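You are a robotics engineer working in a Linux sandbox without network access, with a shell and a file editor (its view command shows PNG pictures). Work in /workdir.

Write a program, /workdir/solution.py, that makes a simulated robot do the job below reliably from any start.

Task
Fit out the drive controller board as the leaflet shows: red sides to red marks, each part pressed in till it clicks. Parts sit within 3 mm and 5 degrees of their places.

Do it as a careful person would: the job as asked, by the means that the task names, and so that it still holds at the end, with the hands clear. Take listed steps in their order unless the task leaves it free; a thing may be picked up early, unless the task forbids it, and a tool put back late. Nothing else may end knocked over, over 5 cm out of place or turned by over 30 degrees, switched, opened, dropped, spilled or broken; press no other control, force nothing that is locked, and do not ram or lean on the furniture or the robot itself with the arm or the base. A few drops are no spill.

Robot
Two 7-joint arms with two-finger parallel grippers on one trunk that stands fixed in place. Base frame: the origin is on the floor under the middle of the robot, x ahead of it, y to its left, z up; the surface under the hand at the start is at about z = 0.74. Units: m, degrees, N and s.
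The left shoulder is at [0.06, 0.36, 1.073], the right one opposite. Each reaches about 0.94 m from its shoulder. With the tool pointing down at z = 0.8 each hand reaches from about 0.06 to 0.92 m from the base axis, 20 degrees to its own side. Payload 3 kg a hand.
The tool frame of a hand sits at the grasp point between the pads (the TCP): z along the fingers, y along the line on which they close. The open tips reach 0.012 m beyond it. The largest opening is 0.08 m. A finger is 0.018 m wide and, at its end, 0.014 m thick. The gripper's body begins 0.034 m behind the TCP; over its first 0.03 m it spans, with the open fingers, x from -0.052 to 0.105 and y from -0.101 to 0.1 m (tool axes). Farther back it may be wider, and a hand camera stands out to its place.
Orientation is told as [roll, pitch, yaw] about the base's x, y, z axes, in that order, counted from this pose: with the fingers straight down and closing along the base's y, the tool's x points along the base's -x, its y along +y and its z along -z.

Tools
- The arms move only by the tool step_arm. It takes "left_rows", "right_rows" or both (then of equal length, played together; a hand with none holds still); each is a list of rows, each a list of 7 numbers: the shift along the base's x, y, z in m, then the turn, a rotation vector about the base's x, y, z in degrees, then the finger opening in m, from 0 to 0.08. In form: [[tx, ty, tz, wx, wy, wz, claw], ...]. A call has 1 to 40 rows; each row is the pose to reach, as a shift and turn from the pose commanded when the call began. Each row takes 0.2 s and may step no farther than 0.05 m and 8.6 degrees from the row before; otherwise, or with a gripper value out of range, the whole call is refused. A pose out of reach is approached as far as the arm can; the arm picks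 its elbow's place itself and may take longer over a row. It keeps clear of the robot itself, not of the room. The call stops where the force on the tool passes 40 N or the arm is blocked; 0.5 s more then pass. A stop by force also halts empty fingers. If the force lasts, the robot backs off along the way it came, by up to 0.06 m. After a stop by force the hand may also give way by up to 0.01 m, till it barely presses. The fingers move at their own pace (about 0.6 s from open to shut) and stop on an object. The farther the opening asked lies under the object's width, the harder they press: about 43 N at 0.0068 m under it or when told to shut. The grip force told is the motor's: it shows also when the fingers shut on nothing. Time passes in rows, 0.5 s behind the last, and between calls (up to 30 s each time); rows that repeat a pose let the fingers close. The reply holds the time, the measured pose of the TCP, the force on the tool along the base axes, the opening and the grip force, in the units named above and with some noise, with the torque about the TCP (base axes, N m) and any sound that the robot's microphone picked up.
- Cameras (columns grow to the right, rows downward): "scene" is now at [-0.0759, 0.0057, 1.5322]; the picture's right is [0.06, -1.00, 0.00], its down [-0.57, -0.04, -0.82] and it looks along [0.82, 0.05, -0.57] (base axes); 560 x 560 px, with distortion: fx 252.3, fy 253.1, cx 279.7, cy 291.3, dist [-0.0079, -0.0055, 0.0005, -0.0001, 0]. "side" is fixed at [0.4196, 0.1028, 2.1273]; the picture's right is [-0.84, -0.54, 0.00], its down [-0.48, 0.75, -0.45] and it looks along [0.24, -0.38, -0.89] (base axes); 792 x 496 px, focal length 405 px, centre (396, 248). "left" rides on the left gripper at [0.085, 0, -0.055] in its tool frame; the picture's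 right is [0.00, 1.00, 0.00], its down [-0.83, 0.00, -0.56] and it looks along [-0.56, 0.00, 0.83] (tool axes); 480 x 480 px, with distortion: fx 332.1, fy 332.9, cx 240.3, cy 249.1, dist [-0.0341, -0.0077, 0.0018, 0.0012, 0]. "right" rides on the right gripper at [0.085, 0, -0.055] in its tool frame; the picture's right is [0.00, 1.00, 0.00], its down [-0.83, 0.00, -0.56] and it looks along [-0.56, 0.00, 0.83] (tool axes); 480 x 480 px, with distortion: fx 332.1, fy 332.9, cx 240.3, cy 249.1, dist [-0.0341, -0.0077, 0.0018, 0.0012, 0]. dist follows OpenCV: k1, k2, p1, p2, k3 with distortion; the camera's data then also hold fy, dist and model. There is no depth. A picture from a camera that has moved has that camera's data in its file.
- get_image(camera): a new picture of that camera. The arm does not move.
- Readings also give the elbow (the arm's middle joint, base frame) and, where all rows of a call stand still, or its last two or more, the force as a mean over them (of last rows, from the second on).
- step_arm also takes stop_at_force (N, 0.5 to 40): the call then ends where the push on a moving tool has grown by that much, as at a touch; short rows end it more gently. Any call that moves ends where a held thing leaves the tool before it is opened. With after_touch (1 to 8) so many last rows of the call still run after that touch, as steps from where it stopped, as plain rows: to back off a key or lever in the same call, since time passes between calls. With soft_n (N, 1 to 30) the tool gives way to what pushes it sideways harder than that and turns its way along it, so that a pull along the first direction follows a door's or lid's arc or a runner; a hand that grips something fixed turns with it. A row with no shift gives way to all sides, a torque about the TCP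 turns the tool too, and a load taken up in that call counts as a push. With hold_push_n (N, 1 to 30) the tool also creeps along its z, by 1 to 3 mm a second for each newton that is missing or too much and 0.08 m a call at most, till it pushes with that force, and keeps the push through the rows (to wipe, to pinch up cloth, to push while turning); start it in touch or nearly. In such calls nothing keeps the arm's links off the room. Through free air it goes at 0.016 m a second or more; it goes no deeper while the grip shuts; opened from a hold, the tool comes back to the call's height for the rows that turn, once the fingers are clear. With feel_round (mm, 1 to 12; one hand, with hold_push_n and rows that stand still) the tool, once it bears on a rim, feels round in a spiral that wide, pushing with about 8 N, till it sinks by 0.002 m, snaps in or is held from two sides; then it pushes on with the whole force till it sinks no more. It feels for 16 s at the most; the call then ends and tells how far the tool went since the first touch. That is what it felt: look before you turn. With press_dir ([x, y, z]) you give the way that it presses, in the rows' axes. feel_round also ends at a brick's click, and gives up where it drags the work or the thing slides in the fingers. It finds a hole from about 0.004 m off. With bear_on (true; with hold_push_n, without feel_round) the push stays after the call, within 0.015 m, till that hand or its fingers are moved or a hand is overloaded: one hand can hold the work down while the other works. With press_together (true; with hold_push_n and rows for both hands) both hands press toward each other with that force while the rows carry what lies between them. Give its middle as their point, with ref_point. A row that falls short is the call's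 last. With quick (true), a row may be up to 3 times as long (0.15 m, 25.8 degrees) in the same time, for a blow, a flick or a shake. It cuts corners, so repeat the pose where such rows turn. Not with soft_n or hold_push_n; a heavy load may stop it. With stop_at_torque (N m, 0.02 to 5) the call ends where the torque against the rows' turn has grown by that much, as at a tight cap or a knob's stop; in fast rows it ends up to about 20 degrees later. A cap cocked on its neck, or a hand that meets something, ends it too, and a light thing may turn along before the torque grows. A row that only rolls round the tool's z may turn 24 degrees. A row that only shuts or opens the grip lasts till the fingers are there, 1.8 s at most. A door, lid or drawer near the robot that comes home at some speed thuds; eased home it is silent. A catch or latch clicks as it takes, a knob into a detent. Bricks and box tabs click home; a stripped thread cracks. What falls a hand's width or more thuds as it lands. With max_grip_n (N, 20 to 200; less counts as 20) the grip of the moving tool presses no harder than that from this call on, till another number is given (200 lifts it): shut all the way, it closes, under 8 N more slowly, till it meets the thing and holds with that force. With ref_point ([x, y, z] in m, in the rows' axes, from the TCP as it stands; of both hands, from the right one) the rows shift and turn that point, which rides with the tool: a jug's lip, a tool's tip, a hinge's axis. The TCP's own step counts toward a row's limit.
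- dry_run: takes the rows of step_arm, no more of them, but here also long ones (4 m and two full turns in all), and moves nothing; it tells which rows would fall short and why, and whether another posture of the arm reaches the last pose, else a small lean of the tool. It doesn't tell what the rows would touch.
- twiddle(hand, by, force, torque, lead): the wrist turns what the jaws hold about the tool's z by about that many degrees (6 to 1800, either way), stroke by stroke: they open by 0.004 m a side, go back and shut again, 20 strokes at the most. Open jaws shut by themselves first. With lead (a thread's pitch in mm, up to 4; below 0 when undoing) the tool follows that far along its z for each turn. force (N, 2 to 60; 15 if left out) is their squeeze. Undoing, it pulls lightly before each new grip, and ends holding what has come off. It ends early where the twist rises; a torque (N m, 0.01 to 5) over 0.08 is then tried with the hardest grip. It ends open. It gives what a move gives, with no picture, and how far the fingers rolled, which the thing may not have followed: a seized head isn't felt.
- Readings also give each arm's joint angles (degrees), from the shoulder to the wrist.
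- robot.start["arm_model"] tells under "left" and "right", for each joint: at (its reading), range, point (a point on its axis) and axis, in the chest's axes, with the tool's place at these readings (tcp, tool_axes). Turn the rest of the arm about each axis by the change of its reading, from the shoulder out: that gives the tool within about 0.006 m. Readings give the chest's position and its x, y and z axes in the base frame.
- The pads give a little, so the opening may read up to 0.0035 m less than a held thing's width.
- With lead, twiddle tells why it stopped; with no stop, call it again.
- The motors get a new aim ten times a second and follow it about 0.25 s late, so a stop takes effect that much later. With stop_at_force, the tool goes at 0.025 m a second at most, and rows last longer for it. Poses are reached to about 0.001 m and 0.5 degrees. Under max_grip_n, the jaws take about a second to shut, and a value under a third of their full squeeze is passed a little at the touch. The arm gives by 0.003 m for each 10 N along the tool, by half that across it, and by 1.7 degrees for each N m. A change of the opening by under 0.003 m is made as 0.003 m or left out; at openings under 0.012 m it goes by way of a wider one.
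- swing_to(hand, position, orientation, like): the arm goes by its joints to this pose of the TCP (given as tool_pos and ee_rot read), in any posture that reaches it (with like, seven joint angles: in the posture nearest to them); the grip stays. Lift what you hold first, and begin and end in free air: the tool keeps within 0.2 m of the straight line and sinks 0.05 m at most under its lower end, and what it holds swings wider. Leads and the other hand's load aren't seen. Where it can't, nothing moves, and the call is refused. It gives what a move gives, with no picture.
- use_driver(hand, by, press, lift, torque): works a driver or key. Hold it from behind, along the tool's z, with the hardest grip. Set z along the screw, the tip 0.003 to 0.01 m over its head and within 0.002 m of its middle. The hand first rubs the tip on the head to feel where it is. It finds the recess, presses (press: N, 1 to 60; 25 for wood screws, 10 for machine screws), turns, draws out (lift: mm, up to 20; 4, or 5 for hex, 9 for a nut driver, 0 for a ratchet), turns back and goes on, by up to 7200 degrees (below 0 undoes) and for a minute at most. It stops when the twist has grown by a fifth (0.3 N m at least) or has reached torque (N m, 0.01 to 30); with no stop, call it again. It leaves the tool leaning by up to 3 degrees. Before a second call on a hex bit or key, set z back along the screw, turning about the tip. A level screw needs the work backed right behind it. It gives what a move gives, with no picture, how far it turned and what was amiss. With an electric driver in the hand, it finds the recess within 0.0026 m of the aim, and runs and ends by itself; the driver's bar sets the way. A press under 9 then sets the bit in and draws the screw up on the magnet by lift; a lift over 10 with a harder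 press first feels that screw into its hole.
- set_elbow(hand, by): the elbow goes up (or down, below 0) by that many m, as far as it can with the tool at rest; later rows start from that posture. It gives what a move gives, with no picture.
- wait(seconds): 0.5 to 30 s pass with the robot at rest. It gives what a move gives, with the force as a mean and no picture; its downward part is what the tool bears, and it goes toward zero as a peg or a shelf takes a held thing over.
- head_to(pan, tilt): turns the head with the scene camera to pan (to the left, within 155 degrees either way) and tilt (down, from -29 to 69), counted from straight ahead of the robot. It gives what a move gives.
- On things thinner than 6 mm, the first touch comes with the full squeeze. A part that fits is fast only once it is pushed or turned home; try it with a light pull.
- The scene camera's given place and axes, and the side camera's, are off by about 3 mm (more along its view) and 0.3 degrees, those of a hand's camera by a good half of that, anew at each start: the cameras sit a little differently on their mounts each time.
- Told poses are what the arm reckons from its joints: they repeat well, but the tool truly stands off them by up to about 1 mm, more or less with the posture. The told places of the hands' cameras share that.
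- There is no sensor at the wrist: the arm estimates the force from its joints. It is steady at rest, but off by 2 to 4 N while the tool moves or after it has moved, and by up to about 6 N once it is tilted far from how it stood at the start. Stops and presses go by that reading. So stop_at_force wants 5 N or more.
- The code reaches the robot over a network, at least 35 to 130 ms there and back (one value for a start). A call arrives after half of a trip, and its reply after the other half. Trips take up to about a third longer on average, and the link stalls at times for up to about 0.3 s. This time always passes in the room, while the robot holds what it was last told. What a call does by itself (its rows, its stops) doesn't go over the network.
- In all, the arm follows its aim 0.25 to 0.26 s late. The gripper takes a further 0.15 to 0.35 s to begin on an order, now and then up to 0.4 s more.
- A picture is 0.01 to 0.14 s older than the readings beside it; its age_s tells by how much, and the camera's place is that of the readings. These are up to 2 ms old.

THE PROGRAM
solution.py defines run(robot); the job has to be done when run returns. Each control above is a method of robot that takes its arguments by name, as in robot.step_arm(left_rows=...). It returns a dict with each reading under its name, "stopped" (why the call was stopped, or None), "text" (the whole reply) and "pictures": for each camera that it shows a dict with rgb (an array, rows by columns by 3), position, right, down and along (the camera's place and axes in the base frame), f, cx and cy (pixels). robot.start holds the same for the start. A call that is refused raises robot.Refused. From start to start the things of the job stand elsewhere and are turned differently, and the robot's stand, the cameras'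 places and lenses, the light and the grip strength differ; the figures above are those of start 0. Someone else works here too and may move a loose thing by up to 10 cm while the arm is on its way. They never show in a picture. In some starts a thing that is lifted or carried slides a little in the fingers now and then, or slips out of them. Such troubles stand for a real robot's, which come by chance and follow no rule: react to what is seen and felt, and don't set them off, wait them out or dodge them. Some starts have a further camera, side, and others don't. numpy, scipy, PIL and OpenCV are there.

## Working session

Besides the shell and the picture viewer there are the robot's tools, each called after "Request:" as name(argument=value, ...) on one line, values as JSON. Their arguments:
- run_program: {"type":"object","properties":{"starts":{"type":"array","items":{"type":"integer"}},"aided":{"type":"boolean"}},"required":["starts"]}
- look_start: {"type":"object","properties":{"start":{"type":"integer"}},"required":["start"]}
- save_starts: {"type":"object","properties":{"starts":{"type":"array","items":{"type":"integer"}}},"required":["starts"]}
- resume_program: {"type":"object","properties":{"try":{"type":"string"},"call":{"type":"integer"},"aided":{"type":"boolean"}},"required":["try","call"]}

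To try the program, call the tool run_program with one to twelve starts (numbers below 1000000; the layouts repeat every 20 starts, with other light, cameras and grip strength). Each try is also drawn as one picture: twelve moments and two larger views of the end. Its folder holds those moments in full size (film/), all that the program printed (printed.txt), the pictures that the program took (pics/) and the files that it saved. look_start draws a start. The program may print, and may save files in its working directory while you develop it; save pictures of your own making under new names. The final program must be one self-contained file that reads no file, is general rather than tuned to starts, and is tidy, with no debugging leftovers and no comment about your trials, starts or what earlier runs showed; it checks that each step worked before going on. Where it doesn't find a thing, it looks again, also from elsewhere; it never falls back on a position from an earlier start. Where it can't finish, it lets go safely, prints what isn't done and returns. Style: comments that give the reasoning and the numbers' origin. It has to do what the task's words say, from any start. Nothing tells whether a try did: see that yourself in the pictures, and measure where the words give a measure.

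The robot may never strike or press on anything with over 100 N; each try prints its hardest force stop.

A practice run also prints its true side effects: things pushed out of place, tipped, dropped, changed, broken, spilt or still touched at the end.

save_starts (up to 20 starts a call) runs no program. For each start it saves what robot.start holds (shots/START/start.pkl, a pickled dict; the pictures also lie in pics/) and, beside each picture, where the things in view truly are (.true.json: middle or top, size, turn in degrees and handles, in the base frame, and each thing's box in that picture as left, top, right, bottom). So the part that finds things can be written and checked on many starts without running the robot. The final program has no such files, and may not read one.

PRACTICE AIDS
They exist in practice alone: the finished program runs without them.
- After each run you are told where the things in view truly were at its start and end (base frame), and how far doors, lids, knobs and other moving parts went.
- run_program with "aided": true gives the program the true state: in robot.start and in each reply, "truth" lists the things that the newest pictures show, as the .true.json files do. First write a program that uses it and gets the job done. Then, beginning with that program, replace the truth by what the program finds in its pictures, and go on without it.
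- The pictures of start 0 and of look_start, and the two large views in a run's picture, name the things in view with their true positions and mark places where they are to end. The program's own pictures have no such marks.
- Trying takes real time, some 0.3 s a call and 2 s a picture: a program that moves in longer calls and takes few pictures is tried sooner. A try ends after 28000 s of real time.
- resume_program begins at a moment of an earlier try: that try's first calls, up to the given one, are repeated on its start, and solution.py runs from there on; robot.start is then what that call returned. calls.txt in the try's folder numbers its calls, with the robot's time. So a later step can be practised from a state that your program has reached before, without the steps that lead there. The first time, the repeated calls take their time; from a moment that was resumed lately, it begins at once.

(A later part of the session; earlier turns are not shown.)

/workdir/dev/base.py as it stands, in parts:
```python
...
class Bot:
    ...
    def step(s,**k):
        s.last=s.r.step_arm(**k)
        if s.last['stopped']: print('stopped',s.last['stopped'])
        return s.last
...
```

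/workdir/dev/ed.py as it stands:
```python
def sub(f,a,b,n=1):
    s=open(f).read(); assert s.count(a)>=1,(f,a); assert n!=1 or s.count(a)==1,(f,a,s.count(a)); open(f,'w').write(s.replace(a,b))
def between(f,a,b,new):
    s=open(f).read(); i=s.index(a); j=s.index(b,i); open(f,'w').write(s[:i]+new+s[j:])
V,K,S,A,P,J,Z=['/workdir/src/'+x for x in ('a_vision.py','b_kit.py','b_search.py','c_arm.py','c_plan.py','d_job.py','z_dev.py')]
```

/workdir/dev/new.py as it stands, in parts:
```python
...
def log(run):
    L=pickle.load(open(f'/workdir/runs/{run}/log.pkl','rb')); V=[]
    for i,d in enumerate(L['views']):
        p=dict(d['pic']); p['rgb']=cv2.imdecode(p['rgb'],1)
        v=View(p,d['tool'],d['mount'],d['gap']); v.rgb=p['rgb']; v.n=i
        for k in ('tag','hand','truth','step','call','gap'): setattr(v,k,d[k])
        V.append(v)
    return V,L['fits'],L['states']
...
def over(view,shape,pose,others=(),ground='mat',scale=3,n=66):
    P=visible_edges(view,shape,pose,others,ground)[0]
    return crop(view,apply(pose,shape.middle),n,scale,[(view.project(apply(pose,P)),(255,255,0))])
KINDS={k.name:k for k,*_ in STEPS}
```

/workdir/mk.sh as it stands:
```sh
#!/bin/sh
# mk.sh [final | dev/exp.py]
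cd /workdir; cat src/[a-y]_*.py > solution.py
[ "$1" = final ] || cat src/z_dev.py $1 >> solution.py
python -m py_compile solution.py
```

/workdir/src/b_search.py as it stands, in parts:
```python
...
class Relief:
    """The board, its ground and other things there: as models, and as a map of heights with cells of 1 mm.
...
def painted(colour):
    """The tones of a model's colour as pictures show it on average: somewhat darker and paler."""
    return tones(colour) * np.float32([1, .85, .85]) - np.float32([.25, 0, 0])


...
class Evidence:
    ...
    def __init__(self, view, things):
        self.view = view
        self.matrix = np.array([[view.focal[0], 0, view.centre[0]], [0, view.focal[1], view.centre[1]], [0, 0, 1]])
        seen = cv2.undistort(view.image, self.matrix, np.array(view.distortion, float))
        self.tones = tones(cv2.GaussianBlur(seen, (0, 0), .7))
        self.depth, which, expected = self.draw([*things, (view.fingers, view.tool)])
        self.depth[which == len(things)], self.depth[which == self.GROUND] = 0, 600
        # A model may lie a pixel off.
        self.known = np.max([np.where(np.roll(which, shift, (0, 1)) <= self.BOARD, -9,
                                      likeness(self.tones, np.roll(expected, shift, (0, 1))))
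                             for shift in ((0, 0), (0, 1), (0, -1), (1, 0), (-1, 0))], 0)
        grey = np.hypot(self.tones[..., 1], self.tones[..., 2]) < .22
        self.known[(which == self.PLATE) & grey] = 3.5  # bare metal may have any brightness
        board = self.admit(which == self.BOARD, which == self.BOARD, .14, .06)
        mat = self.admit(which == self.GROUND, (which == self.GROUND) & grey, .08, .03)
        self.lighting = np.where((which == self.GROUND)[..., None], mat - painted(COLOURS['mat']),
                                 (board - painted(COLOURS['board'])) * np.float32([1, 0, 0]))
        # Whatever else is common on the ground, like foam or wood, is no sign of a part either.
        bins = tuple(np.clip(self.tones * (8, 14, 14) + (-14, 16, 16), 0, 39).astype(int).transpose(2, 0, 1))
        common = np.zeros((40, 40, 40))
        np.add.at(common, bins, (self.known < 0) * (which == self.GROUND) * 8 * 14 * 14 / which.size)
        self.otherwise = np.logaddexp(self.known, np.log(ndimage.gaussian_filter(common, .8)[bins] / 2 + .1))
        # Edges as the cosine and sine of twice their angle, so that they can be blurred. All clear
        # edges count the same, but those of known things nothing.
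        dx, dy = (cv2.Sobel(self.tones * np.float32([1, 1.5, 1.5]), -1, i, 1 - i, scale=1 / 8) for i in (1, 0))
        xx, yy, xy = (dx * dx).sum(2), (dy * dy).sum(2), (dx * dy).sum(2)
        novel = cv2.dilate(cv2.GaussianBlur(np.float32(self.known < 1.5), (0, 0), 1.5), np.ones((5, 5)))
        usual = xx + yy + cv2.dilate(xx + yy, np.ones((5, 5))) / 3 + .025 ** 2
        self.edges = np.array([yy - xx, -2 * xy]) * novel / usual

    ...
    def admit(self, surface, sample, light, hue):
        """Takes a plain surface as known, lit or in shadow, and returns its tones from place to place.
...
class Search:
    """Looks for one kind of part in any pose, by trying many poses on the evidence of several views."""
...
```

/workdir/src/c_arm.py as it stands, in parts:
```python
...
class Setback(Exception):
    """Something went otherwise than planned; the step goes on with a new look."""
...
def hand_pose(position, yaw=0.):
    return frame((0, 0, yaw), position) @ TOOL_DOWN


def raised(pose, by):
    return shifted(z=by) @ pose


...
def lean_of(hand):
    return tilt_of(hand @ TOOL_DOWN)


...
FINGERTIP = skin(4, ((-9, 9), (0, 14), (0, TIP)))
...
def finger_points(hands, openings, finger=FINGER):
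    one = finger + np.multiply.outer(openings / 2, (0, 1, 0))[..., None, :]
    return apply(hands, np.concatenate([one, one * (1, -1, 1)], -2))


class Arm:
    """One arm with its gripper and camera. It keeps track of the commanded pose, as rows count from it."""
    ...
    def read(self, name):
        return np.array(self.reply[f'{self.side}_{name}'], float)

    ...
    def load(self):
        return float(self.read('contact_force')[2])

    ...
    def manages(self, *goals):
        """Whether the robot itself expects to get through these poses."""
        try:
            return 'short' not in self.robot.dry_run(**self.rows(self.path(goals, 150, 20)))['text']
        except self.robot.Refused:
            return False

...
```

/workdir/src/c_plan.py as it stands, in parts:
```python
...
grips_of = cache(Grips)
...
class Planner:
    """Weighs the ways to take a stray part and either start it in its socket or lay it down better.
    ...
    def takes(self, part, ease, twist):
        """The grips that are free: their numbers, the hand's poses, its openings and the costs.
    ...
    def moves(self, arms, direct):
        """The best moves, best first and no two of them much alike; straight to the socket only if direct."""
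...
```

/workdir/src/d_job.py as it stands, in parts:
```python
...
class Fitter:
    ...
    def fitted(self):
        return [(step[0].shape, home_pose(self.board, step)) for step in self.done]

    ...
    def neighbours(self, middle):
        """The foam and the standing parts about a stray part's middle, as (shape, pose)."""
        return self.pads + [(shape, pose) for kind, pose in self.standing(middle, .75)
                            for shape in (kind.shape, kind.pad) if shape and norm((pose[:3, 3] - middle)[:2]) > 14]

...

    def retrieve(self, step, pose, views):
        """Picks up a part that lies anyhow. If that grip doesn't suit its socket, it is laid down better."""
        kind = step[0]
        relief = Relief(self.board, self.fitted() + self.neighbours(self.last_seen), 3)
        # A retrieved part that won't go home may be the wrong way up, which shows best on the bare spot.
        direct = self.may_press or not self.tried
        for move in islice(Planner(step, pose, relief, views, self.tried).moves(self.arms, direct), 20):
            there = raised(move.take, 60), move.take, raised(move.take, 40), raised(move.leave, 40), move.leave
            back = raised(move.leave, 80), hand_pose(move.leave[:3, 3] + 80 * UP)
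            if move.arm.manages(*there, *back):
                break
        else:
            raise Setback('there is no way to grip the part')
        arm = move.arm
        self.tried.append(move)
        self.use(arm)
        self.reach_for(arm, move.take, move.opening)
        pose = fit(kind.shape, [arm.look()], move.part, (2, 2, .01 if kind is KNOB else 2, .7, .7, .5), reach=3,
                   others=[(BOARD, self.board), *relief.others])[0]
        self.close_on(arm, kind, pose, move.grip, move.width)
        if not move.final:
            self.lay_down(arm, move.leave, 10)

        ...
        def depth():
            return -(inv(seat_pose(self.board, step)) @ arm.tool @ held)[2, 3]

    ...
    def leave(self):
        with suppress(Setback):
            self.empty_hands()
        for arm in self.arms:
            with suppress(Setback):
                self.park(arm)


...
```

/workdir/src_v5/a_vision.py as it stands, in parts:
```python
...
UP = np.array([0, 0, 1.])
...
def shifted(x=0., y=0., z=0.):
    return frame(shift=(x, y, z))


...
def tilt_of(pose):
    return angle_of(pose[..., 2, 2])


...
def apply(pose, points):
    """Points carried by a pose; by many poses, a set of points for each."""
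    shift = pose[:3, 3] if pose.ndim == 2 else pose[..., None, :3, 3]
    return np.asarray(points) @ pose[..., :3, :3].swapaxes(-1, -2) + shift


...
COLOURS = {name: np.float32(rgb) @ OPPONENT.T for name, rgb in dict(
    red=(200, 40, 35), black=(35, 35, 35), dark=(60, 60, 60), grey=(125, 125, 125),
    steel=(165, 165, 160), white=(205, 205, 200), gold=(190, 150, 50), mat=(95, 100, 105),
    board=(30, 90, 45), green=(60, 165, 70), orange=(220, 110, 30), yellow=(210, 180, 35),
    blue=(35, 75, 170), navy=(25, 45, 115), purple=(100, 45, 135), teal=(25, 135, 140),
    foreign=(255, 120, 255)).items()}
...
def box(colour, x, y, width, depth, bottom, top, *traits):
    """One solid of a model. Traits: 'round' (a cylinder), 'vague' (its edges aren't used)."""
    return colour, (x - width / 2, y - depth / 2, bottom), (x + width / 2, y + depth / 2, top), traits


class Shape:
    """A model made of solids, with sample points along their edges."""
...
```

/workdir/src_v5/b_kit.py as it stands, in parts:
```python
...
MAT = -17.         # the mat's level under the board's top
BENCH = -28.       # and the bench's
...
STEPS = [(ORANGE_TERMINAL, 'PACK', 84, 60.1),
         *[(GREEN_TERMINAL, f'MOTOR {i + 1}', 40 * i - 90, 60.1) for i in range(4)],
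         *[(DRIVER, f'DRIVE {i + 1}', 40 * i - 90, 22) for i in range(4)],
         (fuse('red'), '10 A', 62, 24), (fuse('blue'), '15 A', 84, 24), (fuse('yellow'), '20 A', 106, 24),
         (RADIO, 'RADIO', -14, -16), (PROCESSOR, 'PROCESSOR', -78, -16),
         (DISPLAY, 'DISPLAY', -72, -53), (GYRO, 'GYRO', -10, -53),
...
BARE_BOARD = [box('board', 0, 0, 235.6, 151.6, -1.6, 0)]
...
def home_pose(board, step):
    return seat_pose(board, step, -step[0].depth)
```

Request:
run_program(starts=[44,48,50,51], aided=true)

```text
start 44: the program ran to its end; ended at 1226 s after 626 calls; force stops 0; side effects: none; picture: runs/017_start44/film.png
truly, at the start (base frame, m): drive controller board middle [0.697, -0.065, 0.769], turned -89.0 degrees; purple driver module middle [0.763, 0.221, 0.761], turned -89.0 degrees; green terminal block middle [0.827, 0.222, 0.762], turned -89.0 degrees; purple driver module middle [0.763, 0.179, 0.761], turned -89.0 degrees; green terminal block middle [0.827, 0.18, 0.762], turned -89.0 degrees; purple driver module middle [0.764, 0.137, 0.761], turned -89.0 degrees; green terminal block middle [0.828, 0.138, 0.762], turned -89.0 degrees; purple driver module middle [0.764, 0.095, 0.761], turned -89.0 degrees; green terminal block middle [0.829, 0.096, 0.762], turned -89.0 degrees; orange terminal block middle [0.835, -0.348, 0.762], turned -89.0 degrees; red fuse middle [0.831, -0.223, 0.763], turned -89.0 degrees; blue fuse middle [0.832, -0.261, 0.763], turned -89.0 degrees; yellow fuse middle [0.832, -0.299, 0.763], turned -89.0 degrees; blue processor module middle [0.703, 0.196, 0.758], turned -89.0 degrees; black radio module middle [0.704, 0.115, 0.758], turned -89.0 degrees; grey relay middle [0.764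, -0.244, 0.77], turned -89.0 degrees
truly, at the end (base frame, m): drive controller board middle [0.697, -0.065, 0.769], turned -89.0 degrees; purple driver module middle [0.763, 0.221, 0.761], turned -89.0 degrees; green terminal block middle [0.759, -0.054, 0.779], turned -89.0 degrees; purple driver module middle [0.763, 0.179, 0.761], turned -89.0 degrees; green terminal block middle [0.828, 0.18, 0.762], turned -89.0 degrees; purple driver module middle [0.764, 0.137, 0.761], turned -89.0 degrees; green terminal block middle [0.828, 0.138, 0.762], turned -89.0 degrees; purple driver module middle [0.765, 0.095, 0.761], turned -89.0 degrees; green terminal block middle [0.829, 0.096, 0.762], turned -89.0 degrees; orange terminal block middle [0.835, -0.348, 0.762], turned -89.0 degrees; red fuse middle [0.722, -0.127, 0.78], turned -90.0 degrees; blue fuse middle [0.832, -0.261, 0.763], turned -89.0 degrees; yellow fuse middle [0.832, -0.299, 0.763], turned -89.0 degrees; blue processor module middle [0.703, 0.196, 0.758], turned -89.0 degrees; black radio module middle [0.681, -0.051, 0.777], turned -89.0 degrees; grey relay middle [0.682, -0.109, 0.787], turned -89.0 degrees
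[3, 9, 12, 16] ok real 1766 s, 626 calls; elbows [370, 468]; ~ ~ ~ ~ ~

start 48: the program ran to its end; ended at 1636 s after 647 calls; force stops 0; side effects: none; picture: runs/017_start48/film.png
truly, at the start (base frame, m): drive controller board middle [0.692, -0.055, 0.769], turned -90.0 degrees; purple driver module middle [0.762, 0.23, 0.761], turned -90.0 degrees; green terminal block middle [0.826, 0.23, 0.762], turned -90.0 degrees; purple driver module middle [0.762, 0.188, 0.761], turned -90.0 degrees; green terminal block middle [0.826, 0.188, 0.762], turned -90.0 degrees; purple driver module middle [0.762, 0.146, 0.761], turned -90.0 degrees; green terminal block middle [0.826, 0.146, 0.762], turned -90.0 degrees; purple driver module middle [0.762, 0.104, 0.761], turned -90.0 degrees; green terminal block middle [0.826, 0.104, 0.762], turned -90.0 degrees; orange terminal block middle [0.826, -0.34, 0.762], turned -90.0 degrees; red fuse middle [0.824, -0.215, 0.763], turned -90.0 degrees; blue fuse middle [0.824, -0.253, 0.763], turned -90.0 degrees; yellow fuse middle [0.824, -0.291, 0.763], turned -90.0 degrees; blue processor module middle [0.702, 0.206, 0.758], turned -90.0 degrees; black radio module middle [0.702, 0.125, 0.758], turned -90.0 degrees; grey relay middle [0.757, -0.235, 0.77], turned -90.0 degrees
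truly, at the end (base frame, m): drive controller board middle [0.692, -0.055, 0.769], turned -90.0 degrees; green terminal block middle [0.754, -0.085, 0.779], turned -90.0 degrees; green terminal block middle [0.826, 0.146, 0.762], turned -90.0 degrees; purple driver module middle [0.762, 0.104, 0.761], turned -90.0 degrees; orange terminal block middle [0.826, -0.34, 0.762], turned -90.0 degrees; red fuse middle [0.83, -0.274, 0.762], turned -90.0 degrees; blue fuse middle [0.824, -0.253, 0.763], turned -90.0 degrees; yellow fuse middle [0.824, -0.291, 0.763], turned -90.0 degrees; blue processor module middle [0.702, 0.205, 0.758], turned -90.0 degrees; black radio module middle [0.676, -0.041, 0.777], turned -90.0 degrees; grey relay middle [0.757, -0.235, 0.77], turned -90.0 degrees; grey relay middle [0.676, -0.145, 0.787], turned -90.0 degrees; teal display module middle [0.642, 0.165, 0.758], turned -90.0 degrees; white gyro module middle [0.687, -0.235, 0.757], turned -90.0 degrees; black speed knob middle [0.687, -0.3, 0.759], turned -90.0 degrees; module parts board middle [0.732, -0.055, 0.751], turned -90.0 degrees
[4, 9, 12, 17] ['FAILED 10 A there is no way to grip the part'] real 2349 s, 647 calls; elbows [385, 491]; ~ ~ 10 A:thernowaygrip 10 A:thernowaygrip 10 A:thernowaygrip 10 A:thernowaygrip 10 A:thernowaygrip 10 A:thernowaygrip 10 A:thernowaygrip 10 A:thernowaygrip 10 A:thernowaygrip 10 A:thernowaygrip 10 A:thernowaygrip 10 A:thernowaygrip 10 A:thernowaygrip 10 A:thernowaygrip 10 A:thernowaygrip 10 A:thernowaygrip 10 A:thernowaygrip 10 A:thernowaygrip 10 A:thernowaygrip RELAY 2:slipoutfing

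start 50: the program ran to its end; ended at 908 s after 449 calls; force stops 0; side effects: none; picture: runs/017_start50/film.png
truly, at the start (base frame, m): drive controller board middle [0.694, -0.068, 0.769], turned -90.0 degrees; purple driver module middle [0.763, 0.218, 0.761], turned -90.0 degrees; green terminal block middle [0.827, 0.218, 0.762], turned -90.0 degrees; purple driver module middle [0.763, 0.176, 0.761], turned -90.0 degrees; green terminal block middle [0.827, 0.176, 0.762], turned -90.0 degrees; purple driver module middle [0.763, 0.134, 0.761], turned -90.0 degrees; green terminal block middle [0.827, 0.134, 0.762], turned -90.0 degrees; purple driver module middle [0.763, 0.092, 0.761], turned -90.0 degrees; green terminal block middle [0.828, 0.092, 0.762], turned -90.0 degrees; orange terminal block middle [0.83, -0.352, 0.762], turned -90.0 degrees; red fuse middle [0.827, -0.227, 0.763], turned -90.0 degrees; blue fuse middle [0.827, -0.265, 0.763], turned -90.0 degrees; yellow fuse middle [0.827, -0.303, 0.763], turned -90.0 degrees; blue processor module middle [0.703, 0.193, 0.758], turned -90.0 degrees; black radio module middle [0.703, 0.112, 0.758], turned -90.0 degrees; grey relay middle [0.76, -0.247, 0.77], turned -90.0 degrees
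truly, at the end (base frame, m): drive controller board middle [0.694, -0.068, 0.769], turned -90.0 degrees; purple driver module middle [0.763, 0.218, 0.761], turned -90.0 degrees; green terminal block middle [0.827, 0.218, 0.762], turned -90.0 degrees; purple driver module middle [0.763, 0.176, 0.761], turned -90.0 degrees; green terminal block middle [0.756, -0.057, 0.779], turned -90.0 degrees; purple driver module middle [0.763, 0.134, 0.761], turned -90.0 degrees; green terminal block middle [0.827, 0.134, 0.762], turned -90.0 degrees; purple driver module middle [0.763, 0.092, 0.761], turned -90.0 degrees; green terminal block middle [0.828, 0.092, 0.762], turned -90.0 degrees; orange terminal block middle [0.83, -0.352, 0.762], turned -90.0 degrees; red fuse middle [0.827, -0.227, 0.763], turned -90.0 degrees; blue fuse middle [0.719, -0.152, 0.78], turned -90.0 degrees; yellow fuse middle [0.827, -0.303, 0.763], turned -91.0 degrees; blue processor module middle [0.703, 0.193, 0.758], turned -90.0 degrees; black radio module middle [0.678, -0.054, 0.777], turned -90.0 degrees; grey relay middle [0.679, -0.112, 0.787], turned -90.0 degrees
[3, 10, 12, 16] ok real 1403 s, 449 calls; elbows [384, 444]; ~ ~ ~

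start 51: the program ran to its end; ended at 1582 s after 800 calls; force stops 0; side effects: none; picture: runs/017_start51/film.png
truly, at the start (base frame, m): drive controller board middle [0.692, -0.055, 0.769], turned -90.0 degrees; purple driver module middle [0.762, 0.23, 0.761], turned -90.0 degrees; green terminal block middle [0.826, 0.23, 0.762], turned -90.0 degrees; purple driver module middle [0.762, 0.188, 0.761], turned -90.0 degrees; green terminal block middle [0.826, 0.188, 0.762], turned -90.0 degrees; purple driver module middle [0.762, 0.146, 0.761], turned -90.0 degrees; green terminal block middle [0.826, 0.146, 0.762], turned -90.0 degrees; purple driver module middle [0.762, 0.104, 0.761], turned -90.0 degrees; green terminal block middle [0.826, 0.104, 0.762], turned -90.0 degrees; orange terminal block middle [0.826, -0.34, 0.762], turned -90.0 degrees; red fuse middle [0.824, -0.215, 0.763], turned -90.0 degrees; blue fuse middle [0.824, -0.253, 0.763], turned -90.0 degrees; yellow fuse middle [0.824, -0.291, 0.763], turned -90.0 degrees; blue processor module middle [0.702, 0.205, 0.758], turned -90.0 degrees; black radio module middle [0.702, 0.125, 0.758], turned -90.0 degrees; grey relay middle [0.757, -0.235, 0.77], turned -90.0 degrees
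truly, at the end (base frame, m): drive controller board middle [0.692, -0.055, 0.769], turned -90.0 degrees; purple driver module middle [0.762, 0.23, 0.761], turned -90.0 degrees; green terminal block middle [0.826, 0.23, 0.762], turned -90.0 degrees; purple driver module middle [0.762, 0.188, 0.761], turned -90.0 degrees; green terminal block middle [0.826, 0.188, 0.762], turned -90.0 degrees; purple driver module middle [0.762, 0.146, 0.761], turned -90.0 degrees; green terminal block middle [0.826, 0.146, 0.762], turned -90.0 degrees; purple driver module middle [0.762, 0.104, 0.761], turned -90.0 degrees; green terminal block middle [0.826, 0.104, 0.762], turned -90.0 degrees; orange terminal block middle [0.754, -0.139, 0.779], turned -90.0 degrees; red fuse middle [0.824, -0.215, 0.763], turned -90.0 degrees; blue fuse middle [0.716, -0.139, 0.78], turned 90.0 degrees; yellow fuse middle [0.824, -0.291, 0.763], turned -90.0 degrees; blue processor module middle [0.702, 0.206, 0.758], turned -90.0 degrees; black radio module middle [0.702, 0.125, 0.758], turned -90.0 degrees; grey relay middle [0.511, -0.244, 0.748], turned 48.0 degrees
[0, 10, 15, 17] ok real 2105 s, 800 calls; elbows [388, 479]; ~ ~ ~ ~ ~ ~
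```

```bash
cd /workdir && python dev/tr.py 017_start48 "10 A" 900; python dev/tr.py 017_start51 all 1000; python dev/tr.py 017_start44 RADIO 700; export OMP_NUM_THREADS=1 OPENBLAS_NUM_THREADS=1 && python - <<'E'
exec(open('/workdir/dev/new.py').read())
V,F,St=log('017_start48')
S=pickle.load(open('runs/017_start48/log.pkl','rb'))['searches']
s=[s for s in S if s['step']=='10 A'][-1]
im=np.hstack([over(V[n],KINDS['red fuse'].shape,s['pose'],n=70,scale=3) for n in s['views']])
cv2.imwrite('/tmp/a.png',im[...,::-1])
E
```

```text
== 017_start48
10 A #148 gap4.2 {DROP away } {!drop} {S4r110 0.77 t79[86 -17 12] T 205.3 t87} {S5r20 0.63 t40[87 -18 11] T 205.5 t87} {S6r110 0.77 t80[39 -17 12] T 237.8 t87} {S7r20 0.60 t43[41 -17 11] T 236.9 t87} {S8r110 0.78 t42[87 -17 11] T 204.4 t87} {S9r20 0.64 t40[87 -17 11] T 204.7 t87} {S10r110 0.48 t74[41 -17 10] T 236.6 t87} {S11r110 0.61 t44[-79 -32 10] T 344.0 t87} {S12r20 0.48 t23[-78 -25 11] T 339.0 t87} {S13r110 0.35 t124[-21 24 26] T 267.6 t87} {S14r110 0.42 t155[-160 126 10] T 379.8 t87} {SWING} {S15r110 1.37 t91[220 137 -5] T 1.3 t87} {S16r20 1.59 t88[219 138 -6] T 0.6 t87} {!there is no way} {S17r110 1.60 t86[219 138 -6] T 0.4 t87} {!there is no way} {S18r110 1.60 t88[219 138 -6] T 0.5 t87} {!there is no way} {S19r110 1.60 t84[219 138 -6] T 0.5 t87} {!there is no way} {S20r110 1.58 t88[218 138 -6] T 0.5 t87} {!there is no way} {S21r110 1.62 t88[219 138 -6] T 0.7 t87} {!there is no w
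== 017_start51
PACK #37 gap15.2 {DROP away } {!drop} {S0r110 0.21 t140[-27 -101 -17] T 411.4 t53} {S1r110 0.30 t11[-175 5 -6] T 517.4 t53} {S2r110 0.29 t133[28 -101 -16] T 364.1 t53} {S3r110 0.24 t148[6 -104 -16] T 384.5 t53} {S4r110 0.28 t146[-176 -103 -18] T 548.0 t53} {S5r110 0.52 t124[-22 180 -15] T 365.4 t53} {S6r110 0.56 t124[-159 181 -16] T 499.9 t53} {S7r110 0.37 t46[-157 132 3] T 493.5 t53} {SWING} {S8r110 0.72 t127[330 91 -16] T 9.6 t53} {S9r20 1.50 t51[333 97 -21] T 0.8 t53} {MOVE 3.6 r x w16.0 L6 L45>t0} gap14.8 {SWING} {S10r110 1.35 t1[85 -46 10] T 0.5 t0} {MOVE 0.1 r x w16.0 L17 SOCK L16} gap15.2 LLLL 5.8:2 7.5:7 7.6:11 8.6:17* |8.6 
15 A #207 gap4.2 {DROP u 0.4} {!drop} {S11r110 1.20 t89[180 103 -7] T 0.6 t89} {MOVE 2.5 r x w5.4 L1 L0>t90} gap4.6 {S12r110 1.11 t90[89 -56 10] T 0.5 t89} {MOVE 1.2 r x w5.4 L60 SOCK L30} gap4.4 L 2.8:6 5.0:11 7.8:12* |7.8 
GYRO #273 gap20.6 {DROP u 0.5} {!drop} {S13r110 0.99 t171[137 -42 -11]} {S14r20 0.81 t171[137 -42 -11]} {MOVE 4.9 r x w22.0 L1 L0>t180} gap20.4 {S15r110 1.06 t172[84 -53 5]} {MOVE 4.3 r y w17.9 L7 L5>t170} gap16.8 {S16r110 1.10 t172[91 -62 6]} {MOVE 4.1 r y w17.9 L42 L40>t90} gap16.8 {S17r110 0.92 t78[99 -62 10]} {MOVE 1.5 r y w17.9 L43 L25>t10} gap17.2 {SWING} {S18r110 1.29 t0[90 -59 6]} {MOVE 0.0 r x w22.1 L0 SOCK L0} gap20.6 L 2.7:11 3.1:18 5.0:20 |5.0 P 5.7:6 6.2:10 6.8:18 8.4:22* |7.6 
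RELAY 2 #426 gap22.2 {DROP u 0.5} {!drop} {S19r110 0.92 t90[145 33 -9] T 0.7 t90} {MOVE 2.6 r x w22.4 L0 L0>t90} gap22.2 {S20r110 1.38 t90[91 -57 8] T 0.5 t90} {MOVE 1.7 r x w22.4 L40 L50>t0} gap22.0 {S21r110 0.43 t74[176 60 -10] T 241.4 t90} {S22r110 0.22 t136[-38 -195 37] T 234.2 t90} {S23r110 0.47 t86[172 62 -8] T 243.9 t90} {S24r110 0.20 t127[182 6 21] T 190.9 t90} {S25r110 0.51 t81[238 60 -11] T 245.8 t90} {SWING} {S26r110 0.25 t104[-179 -66 21] T 387.9 t90} {S27r110 0.43 t56[-189 16 -9] T 426.3 t90} {S28r110 0.47 t97[177 60 -10] T 241.9 t90} {S29r110 0.31 t142[218 -183 25] T 54.2 t90} {S30r110 0.45 t112[209 160 -13] T 341.6 t90} {S31r110 0.30 t78[233 99 -7] T 283.3 t90} {S32r110 0.24 t167[-175 11 5] T 412.1 t90} {S33r110 0.53 t112[283 155 -7] T 349.6 t90} {S34r110 0.44 t135[-221 -55 4] T 429.7 t90} {S35r110 0.51 t116[-221 -49 -5] T 431.3 t90} {S36r110 0.50 t88[-179 11 -7] T 415.7 t90} {S37r110 0.69 t133[-218 -53 0] T 427.2 t90} {S38r20 0.20 t163[-216 -57 23] T 426.5 t90} {S39r110
== 017_start44
RADIO #224 gap32.8 {DROP away } {!drop} {S8r110 0.49 t47[117 89 15] T 356.6 t180} {S9r110 0.48 t130[-154 115 -3] T 238.4 t180} {S10r110 0.53 t136[158 113 -5] T 402.7 t180} {S11r110 0.29 t91[60 -18 37] T 257.4 t180} {S12r110 0.88 t180[-167 -124 -21] T 1.2 t180} {S13r20 0.65 t179[-167 -124 -21] T 0.9 t180} {MOVE 7.2 l x w33.9 L1 L0>t180} gap32.8 {SWING} {S14r110 1.02 t180[97 -61 7] T 0.9 t180} {MOVE 4.2 r y w21.8 L0 L0>t180} gap20.9 {S15r110 1.14 t179[92 -59 7] T 0.6 t180} {MOVE 4.7 r y w21.8 L60 L35>t85} gap20.9 {SWING} {S16r110 0.71 t159[138 -74 -6] T 0.5 t158} {SWING} {S17r20 0.91 t157[139 -74 -6] T 0.5 t158} {MOVE 5.3 r y w21.8 L14 L10>t175} gap20.9 {S18r110 1.11 t180[95 -53 7] T 0.6 t180}
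```

View /tmp/a.png

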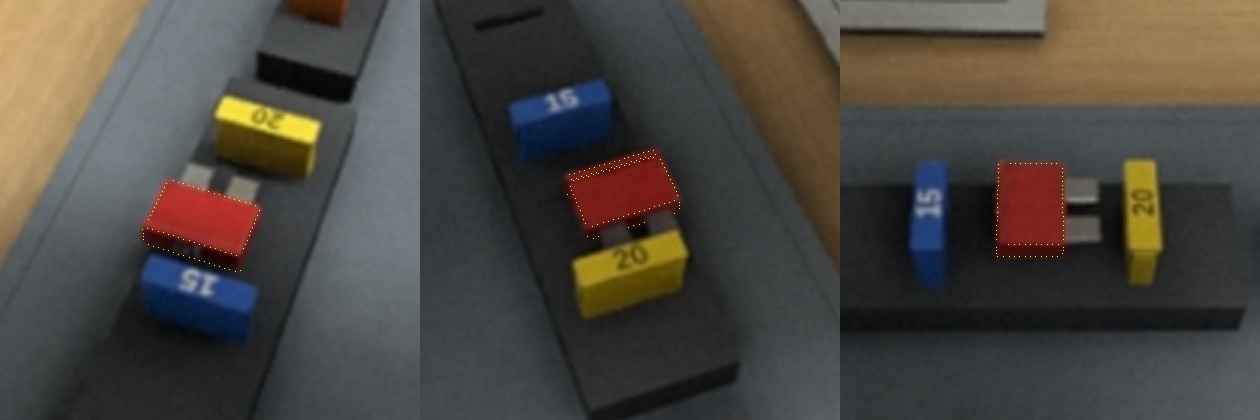

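```bash
cd /workdir && grep -m3 NEIGH runs/017_start48/trace.txt | tail -1 | cut -c1-600; grep -c VETO runs/017_start48/trace.txt; python dev/tr.py 017_start51 "RELAY 2" 9000 | tail -c 700; grep -n "fuse" -B1 -A9 src/b_kit.py | sed -n 1,40p | cut -c1-150; cat > /tmp/t10.py <<'E'
exec(open('/workdir/dev/new.py').read())
class FR: start=pickle.load(open('/workdir/shots/8/start.pkl','rb'))
ARMS=[Arm(FR,s) for s in ('right','left')]
V,F,St=log('017_start48')
S=pickle.load(open('runs/017_start48/log.pkl','rb'))['searches']
s=[s for s in S if s['step']=='10 A'][-1]; B=s['board']; step=STEPS[9]; k=step[0]
oth=[]
for j,x in ((9,160),(10,198),(11,236)):
    kk=STEPS[j][0]; p=B@shifted(x,132,MAT+kk.raised); oth+=[(kk.pad,p)]+([(kk.shape,p)] if j>9 else [])
for name,o in (('all',oth),('pads',[x for x in oth if x[0] is k.pad or x[0] in (STEPS[10][0].pad,STEPS[11][0].pad)]),('none',[])):
    rel=Relief(B,o,3); P=Planner(step,s['pose'],rel,[V[n] for n in s['views']],[])
    t=P.takes(s['pose'],0,0); print(name,len(t[0]),np.sort(t[3])[:3],[(round(m.cost,1),m.arm.side,round(m.width)) for m in islice(P.moves(ARMS,True),3)])
print(apply(inv(B)@s['pose'],grips_of(k).hull)[:,2].min(),MAT+k.raised,k.pad.bounds)
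E
python /tmp/t10.py
```

```text
  NEIGH 0s [('pad', [-285.0, 132.0]), ('relay', [180.0, 65.0]), ('pad', [180.0, 65.0]), ('gyro', [180.0, -5.0]), ('knob', [245.0, -5.0]), ('relay', [180.0, 65.0]), ('pad', [180.0, 65.0])]
0
 t90} {S36r110 0.50 t88[-179 11 -7] T 415.7 t90} {S37r110 0.69 t133[-218 -53 0] T 427.2 t90} {S38r20 0.20 t163[-216 -57 23] T 426.5 t90} {S39r110 0.54 t118[-269 103 17] T 540.4 t90} {S40r110 0.26 t55[-229 127 -9] T 520.1 t90} {SWING} {S41r110 0.46 t136[192 -177 -13] T 8.0 t90} {S42r20 0.29 t90[188 -181 -20] T 0.3 t90} {SWING} {S43r110 0.36 t112[154 -1 39] T 192.9 t90} {S44r110 0.57 t82[176 59 -10] T 241.1 t90} {S45r20 0.25 t125[191 95 -3] T 276.2 t90} {S46r110 0.46 t90[189 -181 -19] T 0.1 t90} {S47r20 0.31 t91[188 -181 -19] T 0.4 t90} {S48r110 0.85 t1[240 65 2] T 251.7 t90} {S49r20 0.62 t1[239 65 2] T 251.9 t90} {MOVE 0.1 r x w22.5 L11 SOCK L12} gap22.2 L 3.4:9 5.3:13 6.3:18 10.6:19* |10.6 
62-
63:def fuse(colour):
64-    solids = [box(colour, 0, 0, 5.4, 19.1, 18.3, 19.5), box(colour, 0, 0, 4.2, 18.5, 7.3, 18.3),
65-              *[box('grey', 0, y, .7, 5.2, 0, 7.3, 'vague') for y in (-4.6, 4.6)]]
66-    socket = [box('dark', 0, 0, 7, 21.9, 1.25, 8.7), box(colour, 0, 0, 10.2, 25.25, 0, 1.25),
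67-              box('black', 0, 0, 3.3, 16.8, 8.7, 8.72)]
68:    return Kind(f'{colour} fuse', Shape(solids), socket, 8.7, 7., 1.4, 5.3, 10., (0, 19.4),
69-                pad=foam(38, 28, 7.2), raised=2., period=180.)
70-
71-
72-DRIVER = module('driver', 'purple', 20.35, 15.2, 8, 12.6, [box('navy', 0, 0, 9, 9, 10.1, 18.85)], (0, 18.85),
73-                width=9., tips=11.)
74-PROCESSOR = module('processor', 'blue', 44, 17.9, 15, 15.2,
75-                   [box('dark', -19.25, 0, 8.8, 7.4, 10.1, 13.58, 'vague'),
76-                    box('steel', -19.25, 0, 8.8, 7.4, 13.58, 13.6), box('white', 12, 0, 4, 5.9, 10.1, 12.4),
77-                    box('black', 1.5, 0, 8.5, 8.5, 10.1, 11, 'round', 'vague')], (-2, 11), width=45.6, grip_x=-.8)
--
98-         *[(DRIVER, f'DRIVE {i + 1}', 40 * i - 90, 22) for i in range(4)],
99:         (fuse('red'), '10 A', 62, 24), (fuse('blue'), '15 A', 84, 24), (fuse('yellow'), '20 A', 106, 24),
100-         (RADIO, 'RADIO', -14, -16), (PROCESSOR, 'PROCESSOR', -78, -16),
101-         (DISPLAY, 'DISPLAY', -72, -53), (GYRO, 'GYRO', -10, -53),
102-         (RELAY, 'RELAY 1', 44, -16), (RELAY, 'RELAY 2', 90, -16),
103-         (KNOB, 'SPEED', 50, -53)]
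104-
105-SOCKETS = [[(colour, np.add(low, (x, y, 0)), np.add(high, (x, y, 0)), traits)
106-            for colour, low, high, traits in kind.socket] for kind, _, x, y in STEPS]
107-BARE_BOARD = [box('board', 0, 0, 235.6, 151.6, -1.6, 0)]
108-BOARD = Shape(sum(SOCKETS, BARE_BOARD))
all 0 [] []
pads 0 [] [(np.float64(5.9), 'right', 12), (np.float64(6.9), 'right', 12), (np.float64(8.0), 'right', 12)]
none 11 [2.51 2.64 3.05] [(np.float64(5.0), 'right', 20), (np.float64(7.0), 'right', 12), (np.float64(8.2), 'right', 12)]
-8.515873102564834 -15.0 [[-19.  -14.   -2. ]
 [ 19.   14.    7.2]]
```

```bash
cd /workdir && cat >> /tmp/t10.py <<'E'
g=grips_of(k); part=s['pose']; print((inv(B)@part).round(2))
hands=part@g.poses; i=np.flatnonzero((lean_of(hands)<20)&(np.abs(g.poses[:,1,1])>.9))
low=finger_points(hands[i],g.widths[i]+6,FINGERTIP)[...,2].min(-1)-B[2,3]
o=np.argsort(-low)[:8]; print(np.c_[low,g.costs[i],lean_of(hands[i]),g.widths[i]][o])
E
OMP_NUM_THREADS=1 python /tmp/t10.py | tail -13; grep -h "fuse\| A #" /dev/null; for r in runs/01[2457]_*; do python dev/tr.py $(basename $r) all 9000 | grep "^.. A #" | grep -o "t[0-9]*\[[^]]*\] T [0-9.]* t[0-9]*} {MOVE [0-9.]* . y w[0-9.]* L[0-9]*" ; done | head -20
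```

```text
 [ 19.   14.    7.2]]
[[  0.02  -0.01  -1.   228.83]
 [ -0.01   1.    -0.01 138.3 ]
 [  1.     0.01   0.02  -6.07]
 [  0.     0.     0.     1.  ]]
[[-5.76  2.75  8.96 19.1 ]
 [-5.76  2.75  8.96 19.1 ]
 [-5.83  2.97 13.95 19.1 ]
 [-5.83  2.97 13.95 19.1 ]
 [-5.84  3.91 13.95 18.5 ]
 [-5.84  2.87  8.96 18.5 ]
 [-5.84  2.14  3.99 18.5 ]
 [-5.84  3.91 13.95 18.5 ]]
t89[156 84 -15] T 0.7 t87} {MOVE 2.8 r y w19.1 L2
t88[91 -57 2] T 0.4 t87} {MOVE 2.0 r y w19.1 L63
t88[155 63 -14] T 0.9 t87} {MOVE 3.0 r y w19.1 L4
t79[156 63 -15] T 0.6 t87} {MOVE 2.7 r y w19.1 L1
t80[156 63 -14] T 0.9 t87} {MOVE 2.7 r y w19.1 L0
t81[156 63 -14] T 0.6 t87} {MOVE 2.7 r y w19.1 L3
t81[156 63 -15] T 0.6 t87} {MOVE 2.7 r y w19.1 L4
t81[156 63 -14] T 0.7 t87} {MOVE 2.7 r y w19.1 L4
t67[156 64 -15] T 0.7 t87} {MOVE 1.8 r y w19.1 L27
t79[156 63 -14] T 1.0 t87} {MOVE 2.7 r y w19.1 L1
t81[156 63 -14] T 0.7 t87} {MOVE 2.7 r y w19.1 L4
t81[156 63 -14] T 0.9 t87} {MOVE 2.7 r y w19.1 L4
t83[156 63 -14] T 0.9 t87} {MOVE 2.7 r y w19.1 L2
t80[155 63 -14] T 0.9 t87} {MOVE 2.7 r y w19.1 L0
t90[90 -57 2] T 0.9 t87} {MOVE 2.0 r y w19.1 L60
t89[204 97 -14] T 1.2 t87} {MOVE 2.7 r y w19.1 L2
t88[204 97 -15] T 0.9 t87} {MOVE 2.7 r y w19.1 L3
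t89[204 97 -15] T 0.9 t87} {MOVE 2.7 r y w19.1 L2
t88[204 97 -14] T 0.9 t87} {MOVE 2.7 r y w19.1 L2
t89[205 97 -15] T 0.8 t87} {MOVE 2.7 r y w19.1 L2
```

```bash
cd /workdir && n=$(grep -n "MOVE 1.7 r x w22.4" runs/017_start51/trace.txt | cut -d: -f1); sed -n "$((n+1)),$((n+16))p" runs/017_start51/trace.txt | grep -v "look\|FIT" | cut -c1-210; grep -n "SCENERY" -B1 -A4 src/b_kit.py | cut -c1-170
```

```text
  #474 t883 r travel<reach_for pos [ 627.1 -159.4  826. ] d [-0.11 -0.13  0.25] [-0.3, -40.2, 60.6] F [-0.9, -2.5, 0.0] gap 28.2  
  #475 t886 r reach_for<retrieve pos [ 627.7 -160.   784.2] d [ 0.4  -0.68  0.45] [-0.1, -40.6, 60.5] F [-0.5, -1.6, 0.6] gap 28.2  
  #477 t887 r grip<close_on pos [ 627.6 -160.   784.3] d [ 0.3  -0.68  0.55] [-0.1, -40.6, 60.5] F [-0.2, -1.7, 0.8] gap 22.0  
  #478 t888 r close_on<retrieve pos [ 627.5 -159.4  797.6] d [ 0.2  -0.08 -0.15] [-0.1, -40.6, 60.4] F [0.8, -1.8, -1.6] gap 22.0  
  #480 t893 r travel<lay_down pos [ 633.8 -146.6  809.7] d [-0.12  0.19 -0.33] [0.0, 50.0, 45.0] F [-1.1, 0.7, 0.9] gap 22.0  
  #481 t895 r lay_down<retrieve pos [ 633.8 -146.3  800.1] d [-0.12  0.49  2.07] [0.1, 50.0, 45.1] F [-0.6, 0.6, 1.2] gap 22.0 NOT THERE [19.8, 69.2, 12.4, 50.1, -24.9, 110.4, -13.6] ["stopped in row 7 (right h
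  #482 t897 r grip<release pos [ 633.8 -146.4  800.1] d [ 0.  -0.1  0. ] [0.1, 50.0, 45.1] F [-0.9, 0.9, 1.9] gap 29.0  
  #483 t898 r release<lay_down pos [ 634.  -146.5  829.7] d [ 0.2 -0.2 -0.4] [0.1, 50.0, 45.0] F [-0.5, -0.1, 0.3] gap 29.0  
109-# The same in pieces, with the ground and the metal plate that the board is screwed to.
110:SCENERY = [Shape(solids) for solids in ([box('mat', 0, 0, 1200, 800, BENCH, MAT, 'vague')], BARE_BOARD,
111-                                        [box('steel', 0, 0, 250, 166, MAT, -10)], *SOCKETS)]
112-
113-
114-def seat_pose(board, step, above=0.):
```

```bash
cd /workdir && python - <<'E'
exec(open('/workdir/dev/ed.py').read())
sub(K,'''# The same in pieces, with the ground and the metal plate that the board is screwed to.
SCENERY = [Shape(solids) for solids in ([box('mat', 0, 0, 1200, 800, BENCH, MAT, 'vague')], BARE_BOARD,''','''# The same in pieces, with the mat and the metal plate that the board is screwed to.
SCENERY = [Shape(solids) for solids in ([box('mat', 0, 34, 632, 264, BENCH, MAT, 'vague')], BARE_BOARD,''')
sub(S,'''        self.depth[which == len(things)], self.depth[which == self.GROUND] = 0, 600
''','''        on_mat = (which == self.GROUND) & (self.depth < 600)
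        self.depth[which == len(things)], self.depth[which == self.GROUND] = 0, 600
''')
sub(S,"mat = self.admit(which == self.GROUND, (which == self.GROUND) & grey, .08, .03)","mat = self.admit(on_mat, on_mat & grey, .08, .03)")
sub(S,"np.where((which == self.GROUND)[..., None], mat - painted(COLOURS['mat']),\n                                 (board - painted(COLOURS['board'])) * np.float32([1, 0, 0]))",
"np.where(on_mat[..., None], mat - painted(COLOURS['mat']),\n                                 (board - painted(COLOURS['board'])) * np.float32([1, 0, 0]) * (which > 0)[..., None])")
E
cat > /tmp/t11.py <<'E'
exec(open('/workdir/dev/new.py').read())
import multiprocessing as mp
cv2.setNumThreads(1)
def one(a):
    run,n=a; V,F,St=log(run); s=pickle.load(open(f'/workdir/runs/{run}/log.pkl','rb'))['searches'][n]
    k=[x[0] for x in STEPS if x[1]==s['step']][0]; B=s['board']
    rel=Relief(B,[(STEPS[i][0].shape,home_pose(B,STEPS[i])) for i in s['done']],-8)
    f=Search(k,[V[i] for i in s['views']],rel,np.random.default_rng(0)).run(s['point'],s['reach'],None)
    return '%s %d %s old %.2f %s | '%(run,n,s['step'],s['merit'],apply(inv(B)@s['pose'],k.shape.middle).round())+' '.join('%.2f t%.0f %s'%(m,tilt_of(p),apply(inv(B)@p,k.shape.middle).round()) for m,p in f[:2])
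A=[('017_start51',41),('017_start51',42),('017_start51',46),('015_start50',48),('015_start50',49),('017_start51',8),('017_start51',9),('017_start44',12),('017_start44',13),('015_start44',0),('017_start51',19),('017_start51',22),('017_start51',29),('017_start51',30),('017_start51',6),('015_start44',27),('017_start44',11),('015_start50',17)]
with mp.get_context('fork').Pool(2) as p:
    for l in p.imap(one,A): print(l,flush=True)
E
OMP_NUM_THREADS=1 OPENBLAS_NUM_THREADS=1 python /tmp/t11.py
```

```text
017_start51 41 RELAY 2 old 0.46 [ 192. -177.  -13.] | 0.58 t83 [ 191. -183.  -15.] 0.44 t108 [181.  58.  -4.]
017_start51 42 RELAY 2 old 0.29 [ 188. -181.  -20.] | 0.87 t90 [ 188. -181.  -19.]
017_start51 46 RELAY 2 old 0.46 [ 189. -181.  -19.] | 1.02 t92 [ 189. -181.  -19.] 0.25 t99 [173. -65.  -9.]
015_start50 48 RELAY 1 old 0.95 [356. 105. -16.] | 1.35 t90 [356. 105. -16.]
015_start50 49 RELAY 1 old 0.52 [356. 106. -17.] | 1.20 t91 [356. 106. -17.]
017_start51 8 PACK old 0.72 [330.  91. -16.] | 0.68 t127 [330.  90. -15.] 0.27 t79 [115. -74.  45.]
017_start51 9 PACK old 1.50 [333.  97. -21.] | 1.49 t51 [333.  97. -21.]
017_start44 12 RADIO old 0.88 [-167. -124.  -21.] | 1.45 t180 [-167. -124.  -21.]
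017_start44 13 RADIO old 0.65 [-167. -124.  -21.] | 1.06 t179 [-167. -124.  -21.] 0.20 t68 [-170. -108.    2.]
015_start44 0 MOTOR 3 old 1.30 [-348.  164.  -22.] | 1.26 t87 [-348.  164.  -22.] 1.21 t3 [-244.  134.   -6.]
017_start51 19 RELAY 2 old 0.92 [145.  33.  -9.] | 0.92 t90 [144.  33.  -9.] 0.58 t80 [238.  60. -11.]
017_start51 22 RELAY 2 old 0.22 [ -38. -195.   37.] | 0.35 t157 [177. -69.  -1.] 0.26 t112 [166.  10.  31.]
017_start51 29 RELAY 2 old 0.31 [ 218. -183.   25.] | 0.27 t103 [258.   4.  28.] 0.17 t148 [ 335. -236.    6.]
017_start51 30 RELAY 2 old 0.45 [209. 160. -13.] | 0.74 t110 [168. 163. -16.] 0.70 t95 [181. 161. -14.]
017_start51 6 PACK old 0.56 [-159.  181.  -16.] | 0.60 t125 [-155.  181.  -16.] 0.46 t112 [-133.  183.  -18.]
015_start44 27 RADIO old 0.32 [ 186. -196.  -13.] | 0.22 t19 [174.  -7. -13.] 0.19 t90 [ 142. -209.   21.]
017_start44 11 RADIO old 0.29 [ 60. -18.  37.] | 0.20 t85 [ 138. -205.   23.] 0.19 t137 [ 149. -209.   11.]
015_start50 17 MOTOR 3 old 0.36 [ 430. -170.    2.] | 0.46 t114 [ 439. -165.   -0.] 0.26 t69 [ 429. -169.    4.]
```

```bash
cd /workdir && sed -i "s/box('mat', 0, 34, 632, 264, BENCH/box('mat', 0, 34, 660, 292, BENCH/; s/# The same in pieces, with the mat and the metal plate that the board is screwed to./# The same in pieces, with the mat (and a margin for its shadow) and the metal plate that the board is screwed to./" src/b_kit.py && OMP_NUM_THREADS=1 OPENBLAS_NUM_THREADS=1 python /tmp/t11.py | cut -c5-
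```

```text
start51 41 RELAY 2 old 0.46 [ 192. -177.  -13.] | 0.71 t129 [ 191. -177.  -11.] 0.49 t101 [182.  59.  -5.]
start51 42 RELAY 2 old 0.29 [ 188. -181.  -20.] | 0.87 t90 [ 188. -181.  -19.]
start51 46 RELAY 2 old 0.46 [ 189. -181.  -19.] | 1.02 t91 [ 189. -181.  -19.] 0.45 t126 [ 196. -183.   -7.]
start50 48 RELAY 1 old 0.95 [356. 105. -16.] | 1.35 t90 [356. 105. -16.]
start50 49 RELAY 1 old 0.52 [356. 106. -17.] | 1.22 t91 [356. 106. -17.]
start51 8 PACK old 0.72 [330.  91. -16.] | 0.55 t63 [330.  92. -17.] 0.32 t132 [183.  -8.  -3.]
start51 9 PACK old 1.50 [333.  97. -21.] | 1.52 t51 [333.  97. -21.]
start44 12 RADIO old 0.88 [-167. -124.  -21.] | 1.44 t179 [-167. -124.  -21.] 0.26 t63 [-149.  -98.  -20.]
start44 13 RADIO old 0.65 [-167. -124.  -21.] | 1.06 t179 [-167. -124.  -21.] 0.29 t68 [-164. -106.   -3.]
start44 0 MOTOR 3 old 1.30 [-348.  164.  -22.] | 1.27 t88 [-348.  164.  -22.] 1.21 t3 [-244.  134.   -6.]
start51 19 RELAY 2 old 0.92 [145.  33.  -9.] | 0.93 t90 [145.  33.  -9.] 0.59 t83 [237.  59. -10.]
start51 22 RELAY 2 old 0.22 [ -38. -195.   37.] | 0.35 t117 [166. -68.  -5.] 0.22 t103 [ -13. -234.  -17.]
start51 29 RELAY 2 old 0.31 [ 218. -183.   25.] | 0.24 t103 [258.   4.  28.] 0.24 t144 [ 335. -237.    4.]
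start51 30 RELAY 2 old 0.45 [209. 160. -13.] | 0.62 t23 [246.  68.   7.] 0.40 t111 [211. 161. -14.]
start51 6 PACK old 0.56 [-159.  181.  -16.] | 0.62 t124 [-162.  182.  -17.] 0.54 t125 [-129.  181.  -16.]
start44 27 RADIO old 0.32 [ 186. -196.  -13.] | 0.24 t19 [175.  -8. -12.] 0.20 t81 [ 141. -205.   29.]
start44 11 RADIO old 0.29 [ 60. -18.  37.] | 0.21 t77 [ 156. -203.    6.] 0.20 t89 [ 137. -206.   22.]
start50 17 MOTOR 3 old 0.36 [ 430. -170.    2.] | 0.46 t114 [ 439. -165.   -0.] 0.26 t69 [ 429. -169.    4.]
```

```bash
cd /workdir && python - <<'E'
exec(open('/workdir/dev/ed.py').read())
between(J,'    def retrieve(self','        arm = move.arm\n','''    def plan_move(self, step, pose, views):
        """The best move for a stray part that an arm can make; as a last resort one that brushes a standing part."""
        # A retrieved part that won't go home may be the wrong way up, which shows best on the bare spot.
        direct = self.may_press or not self.tried
        for others in self.neighbours(self.last_seen), self.pads:
            relief = Relief(self.board, self.fitted() + others, 3)
            for move in islice(Planner(step, pose, relief, views, self.tried).moves(self.arms, direct), 20):
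                there = raised(move.take, 60), move.take, raised(move.take, 40), raised(move.leave, 40), move.leave
                back = raised(move.leave, 80), hand_pose(move.leave[:3, 3] + 80 * UP)
                if move.arm.manages(*there, *back):
                    return move, relief
        raise Setback('there is no way to grip the part')

    def retrieve(self, step, pose, views):
        """Picks up a part that lies anyhow. If that grip doesn't suit its socket, it is laid down better."""
        move, relief = self.plan_move(step, pose, views)
''')
sub(J,"        arm = move.arm\n        self.tried","        kind, arm = step[0], move.arm\n        self.tried")
E
./mk.sh
```

```text
(no output)
```

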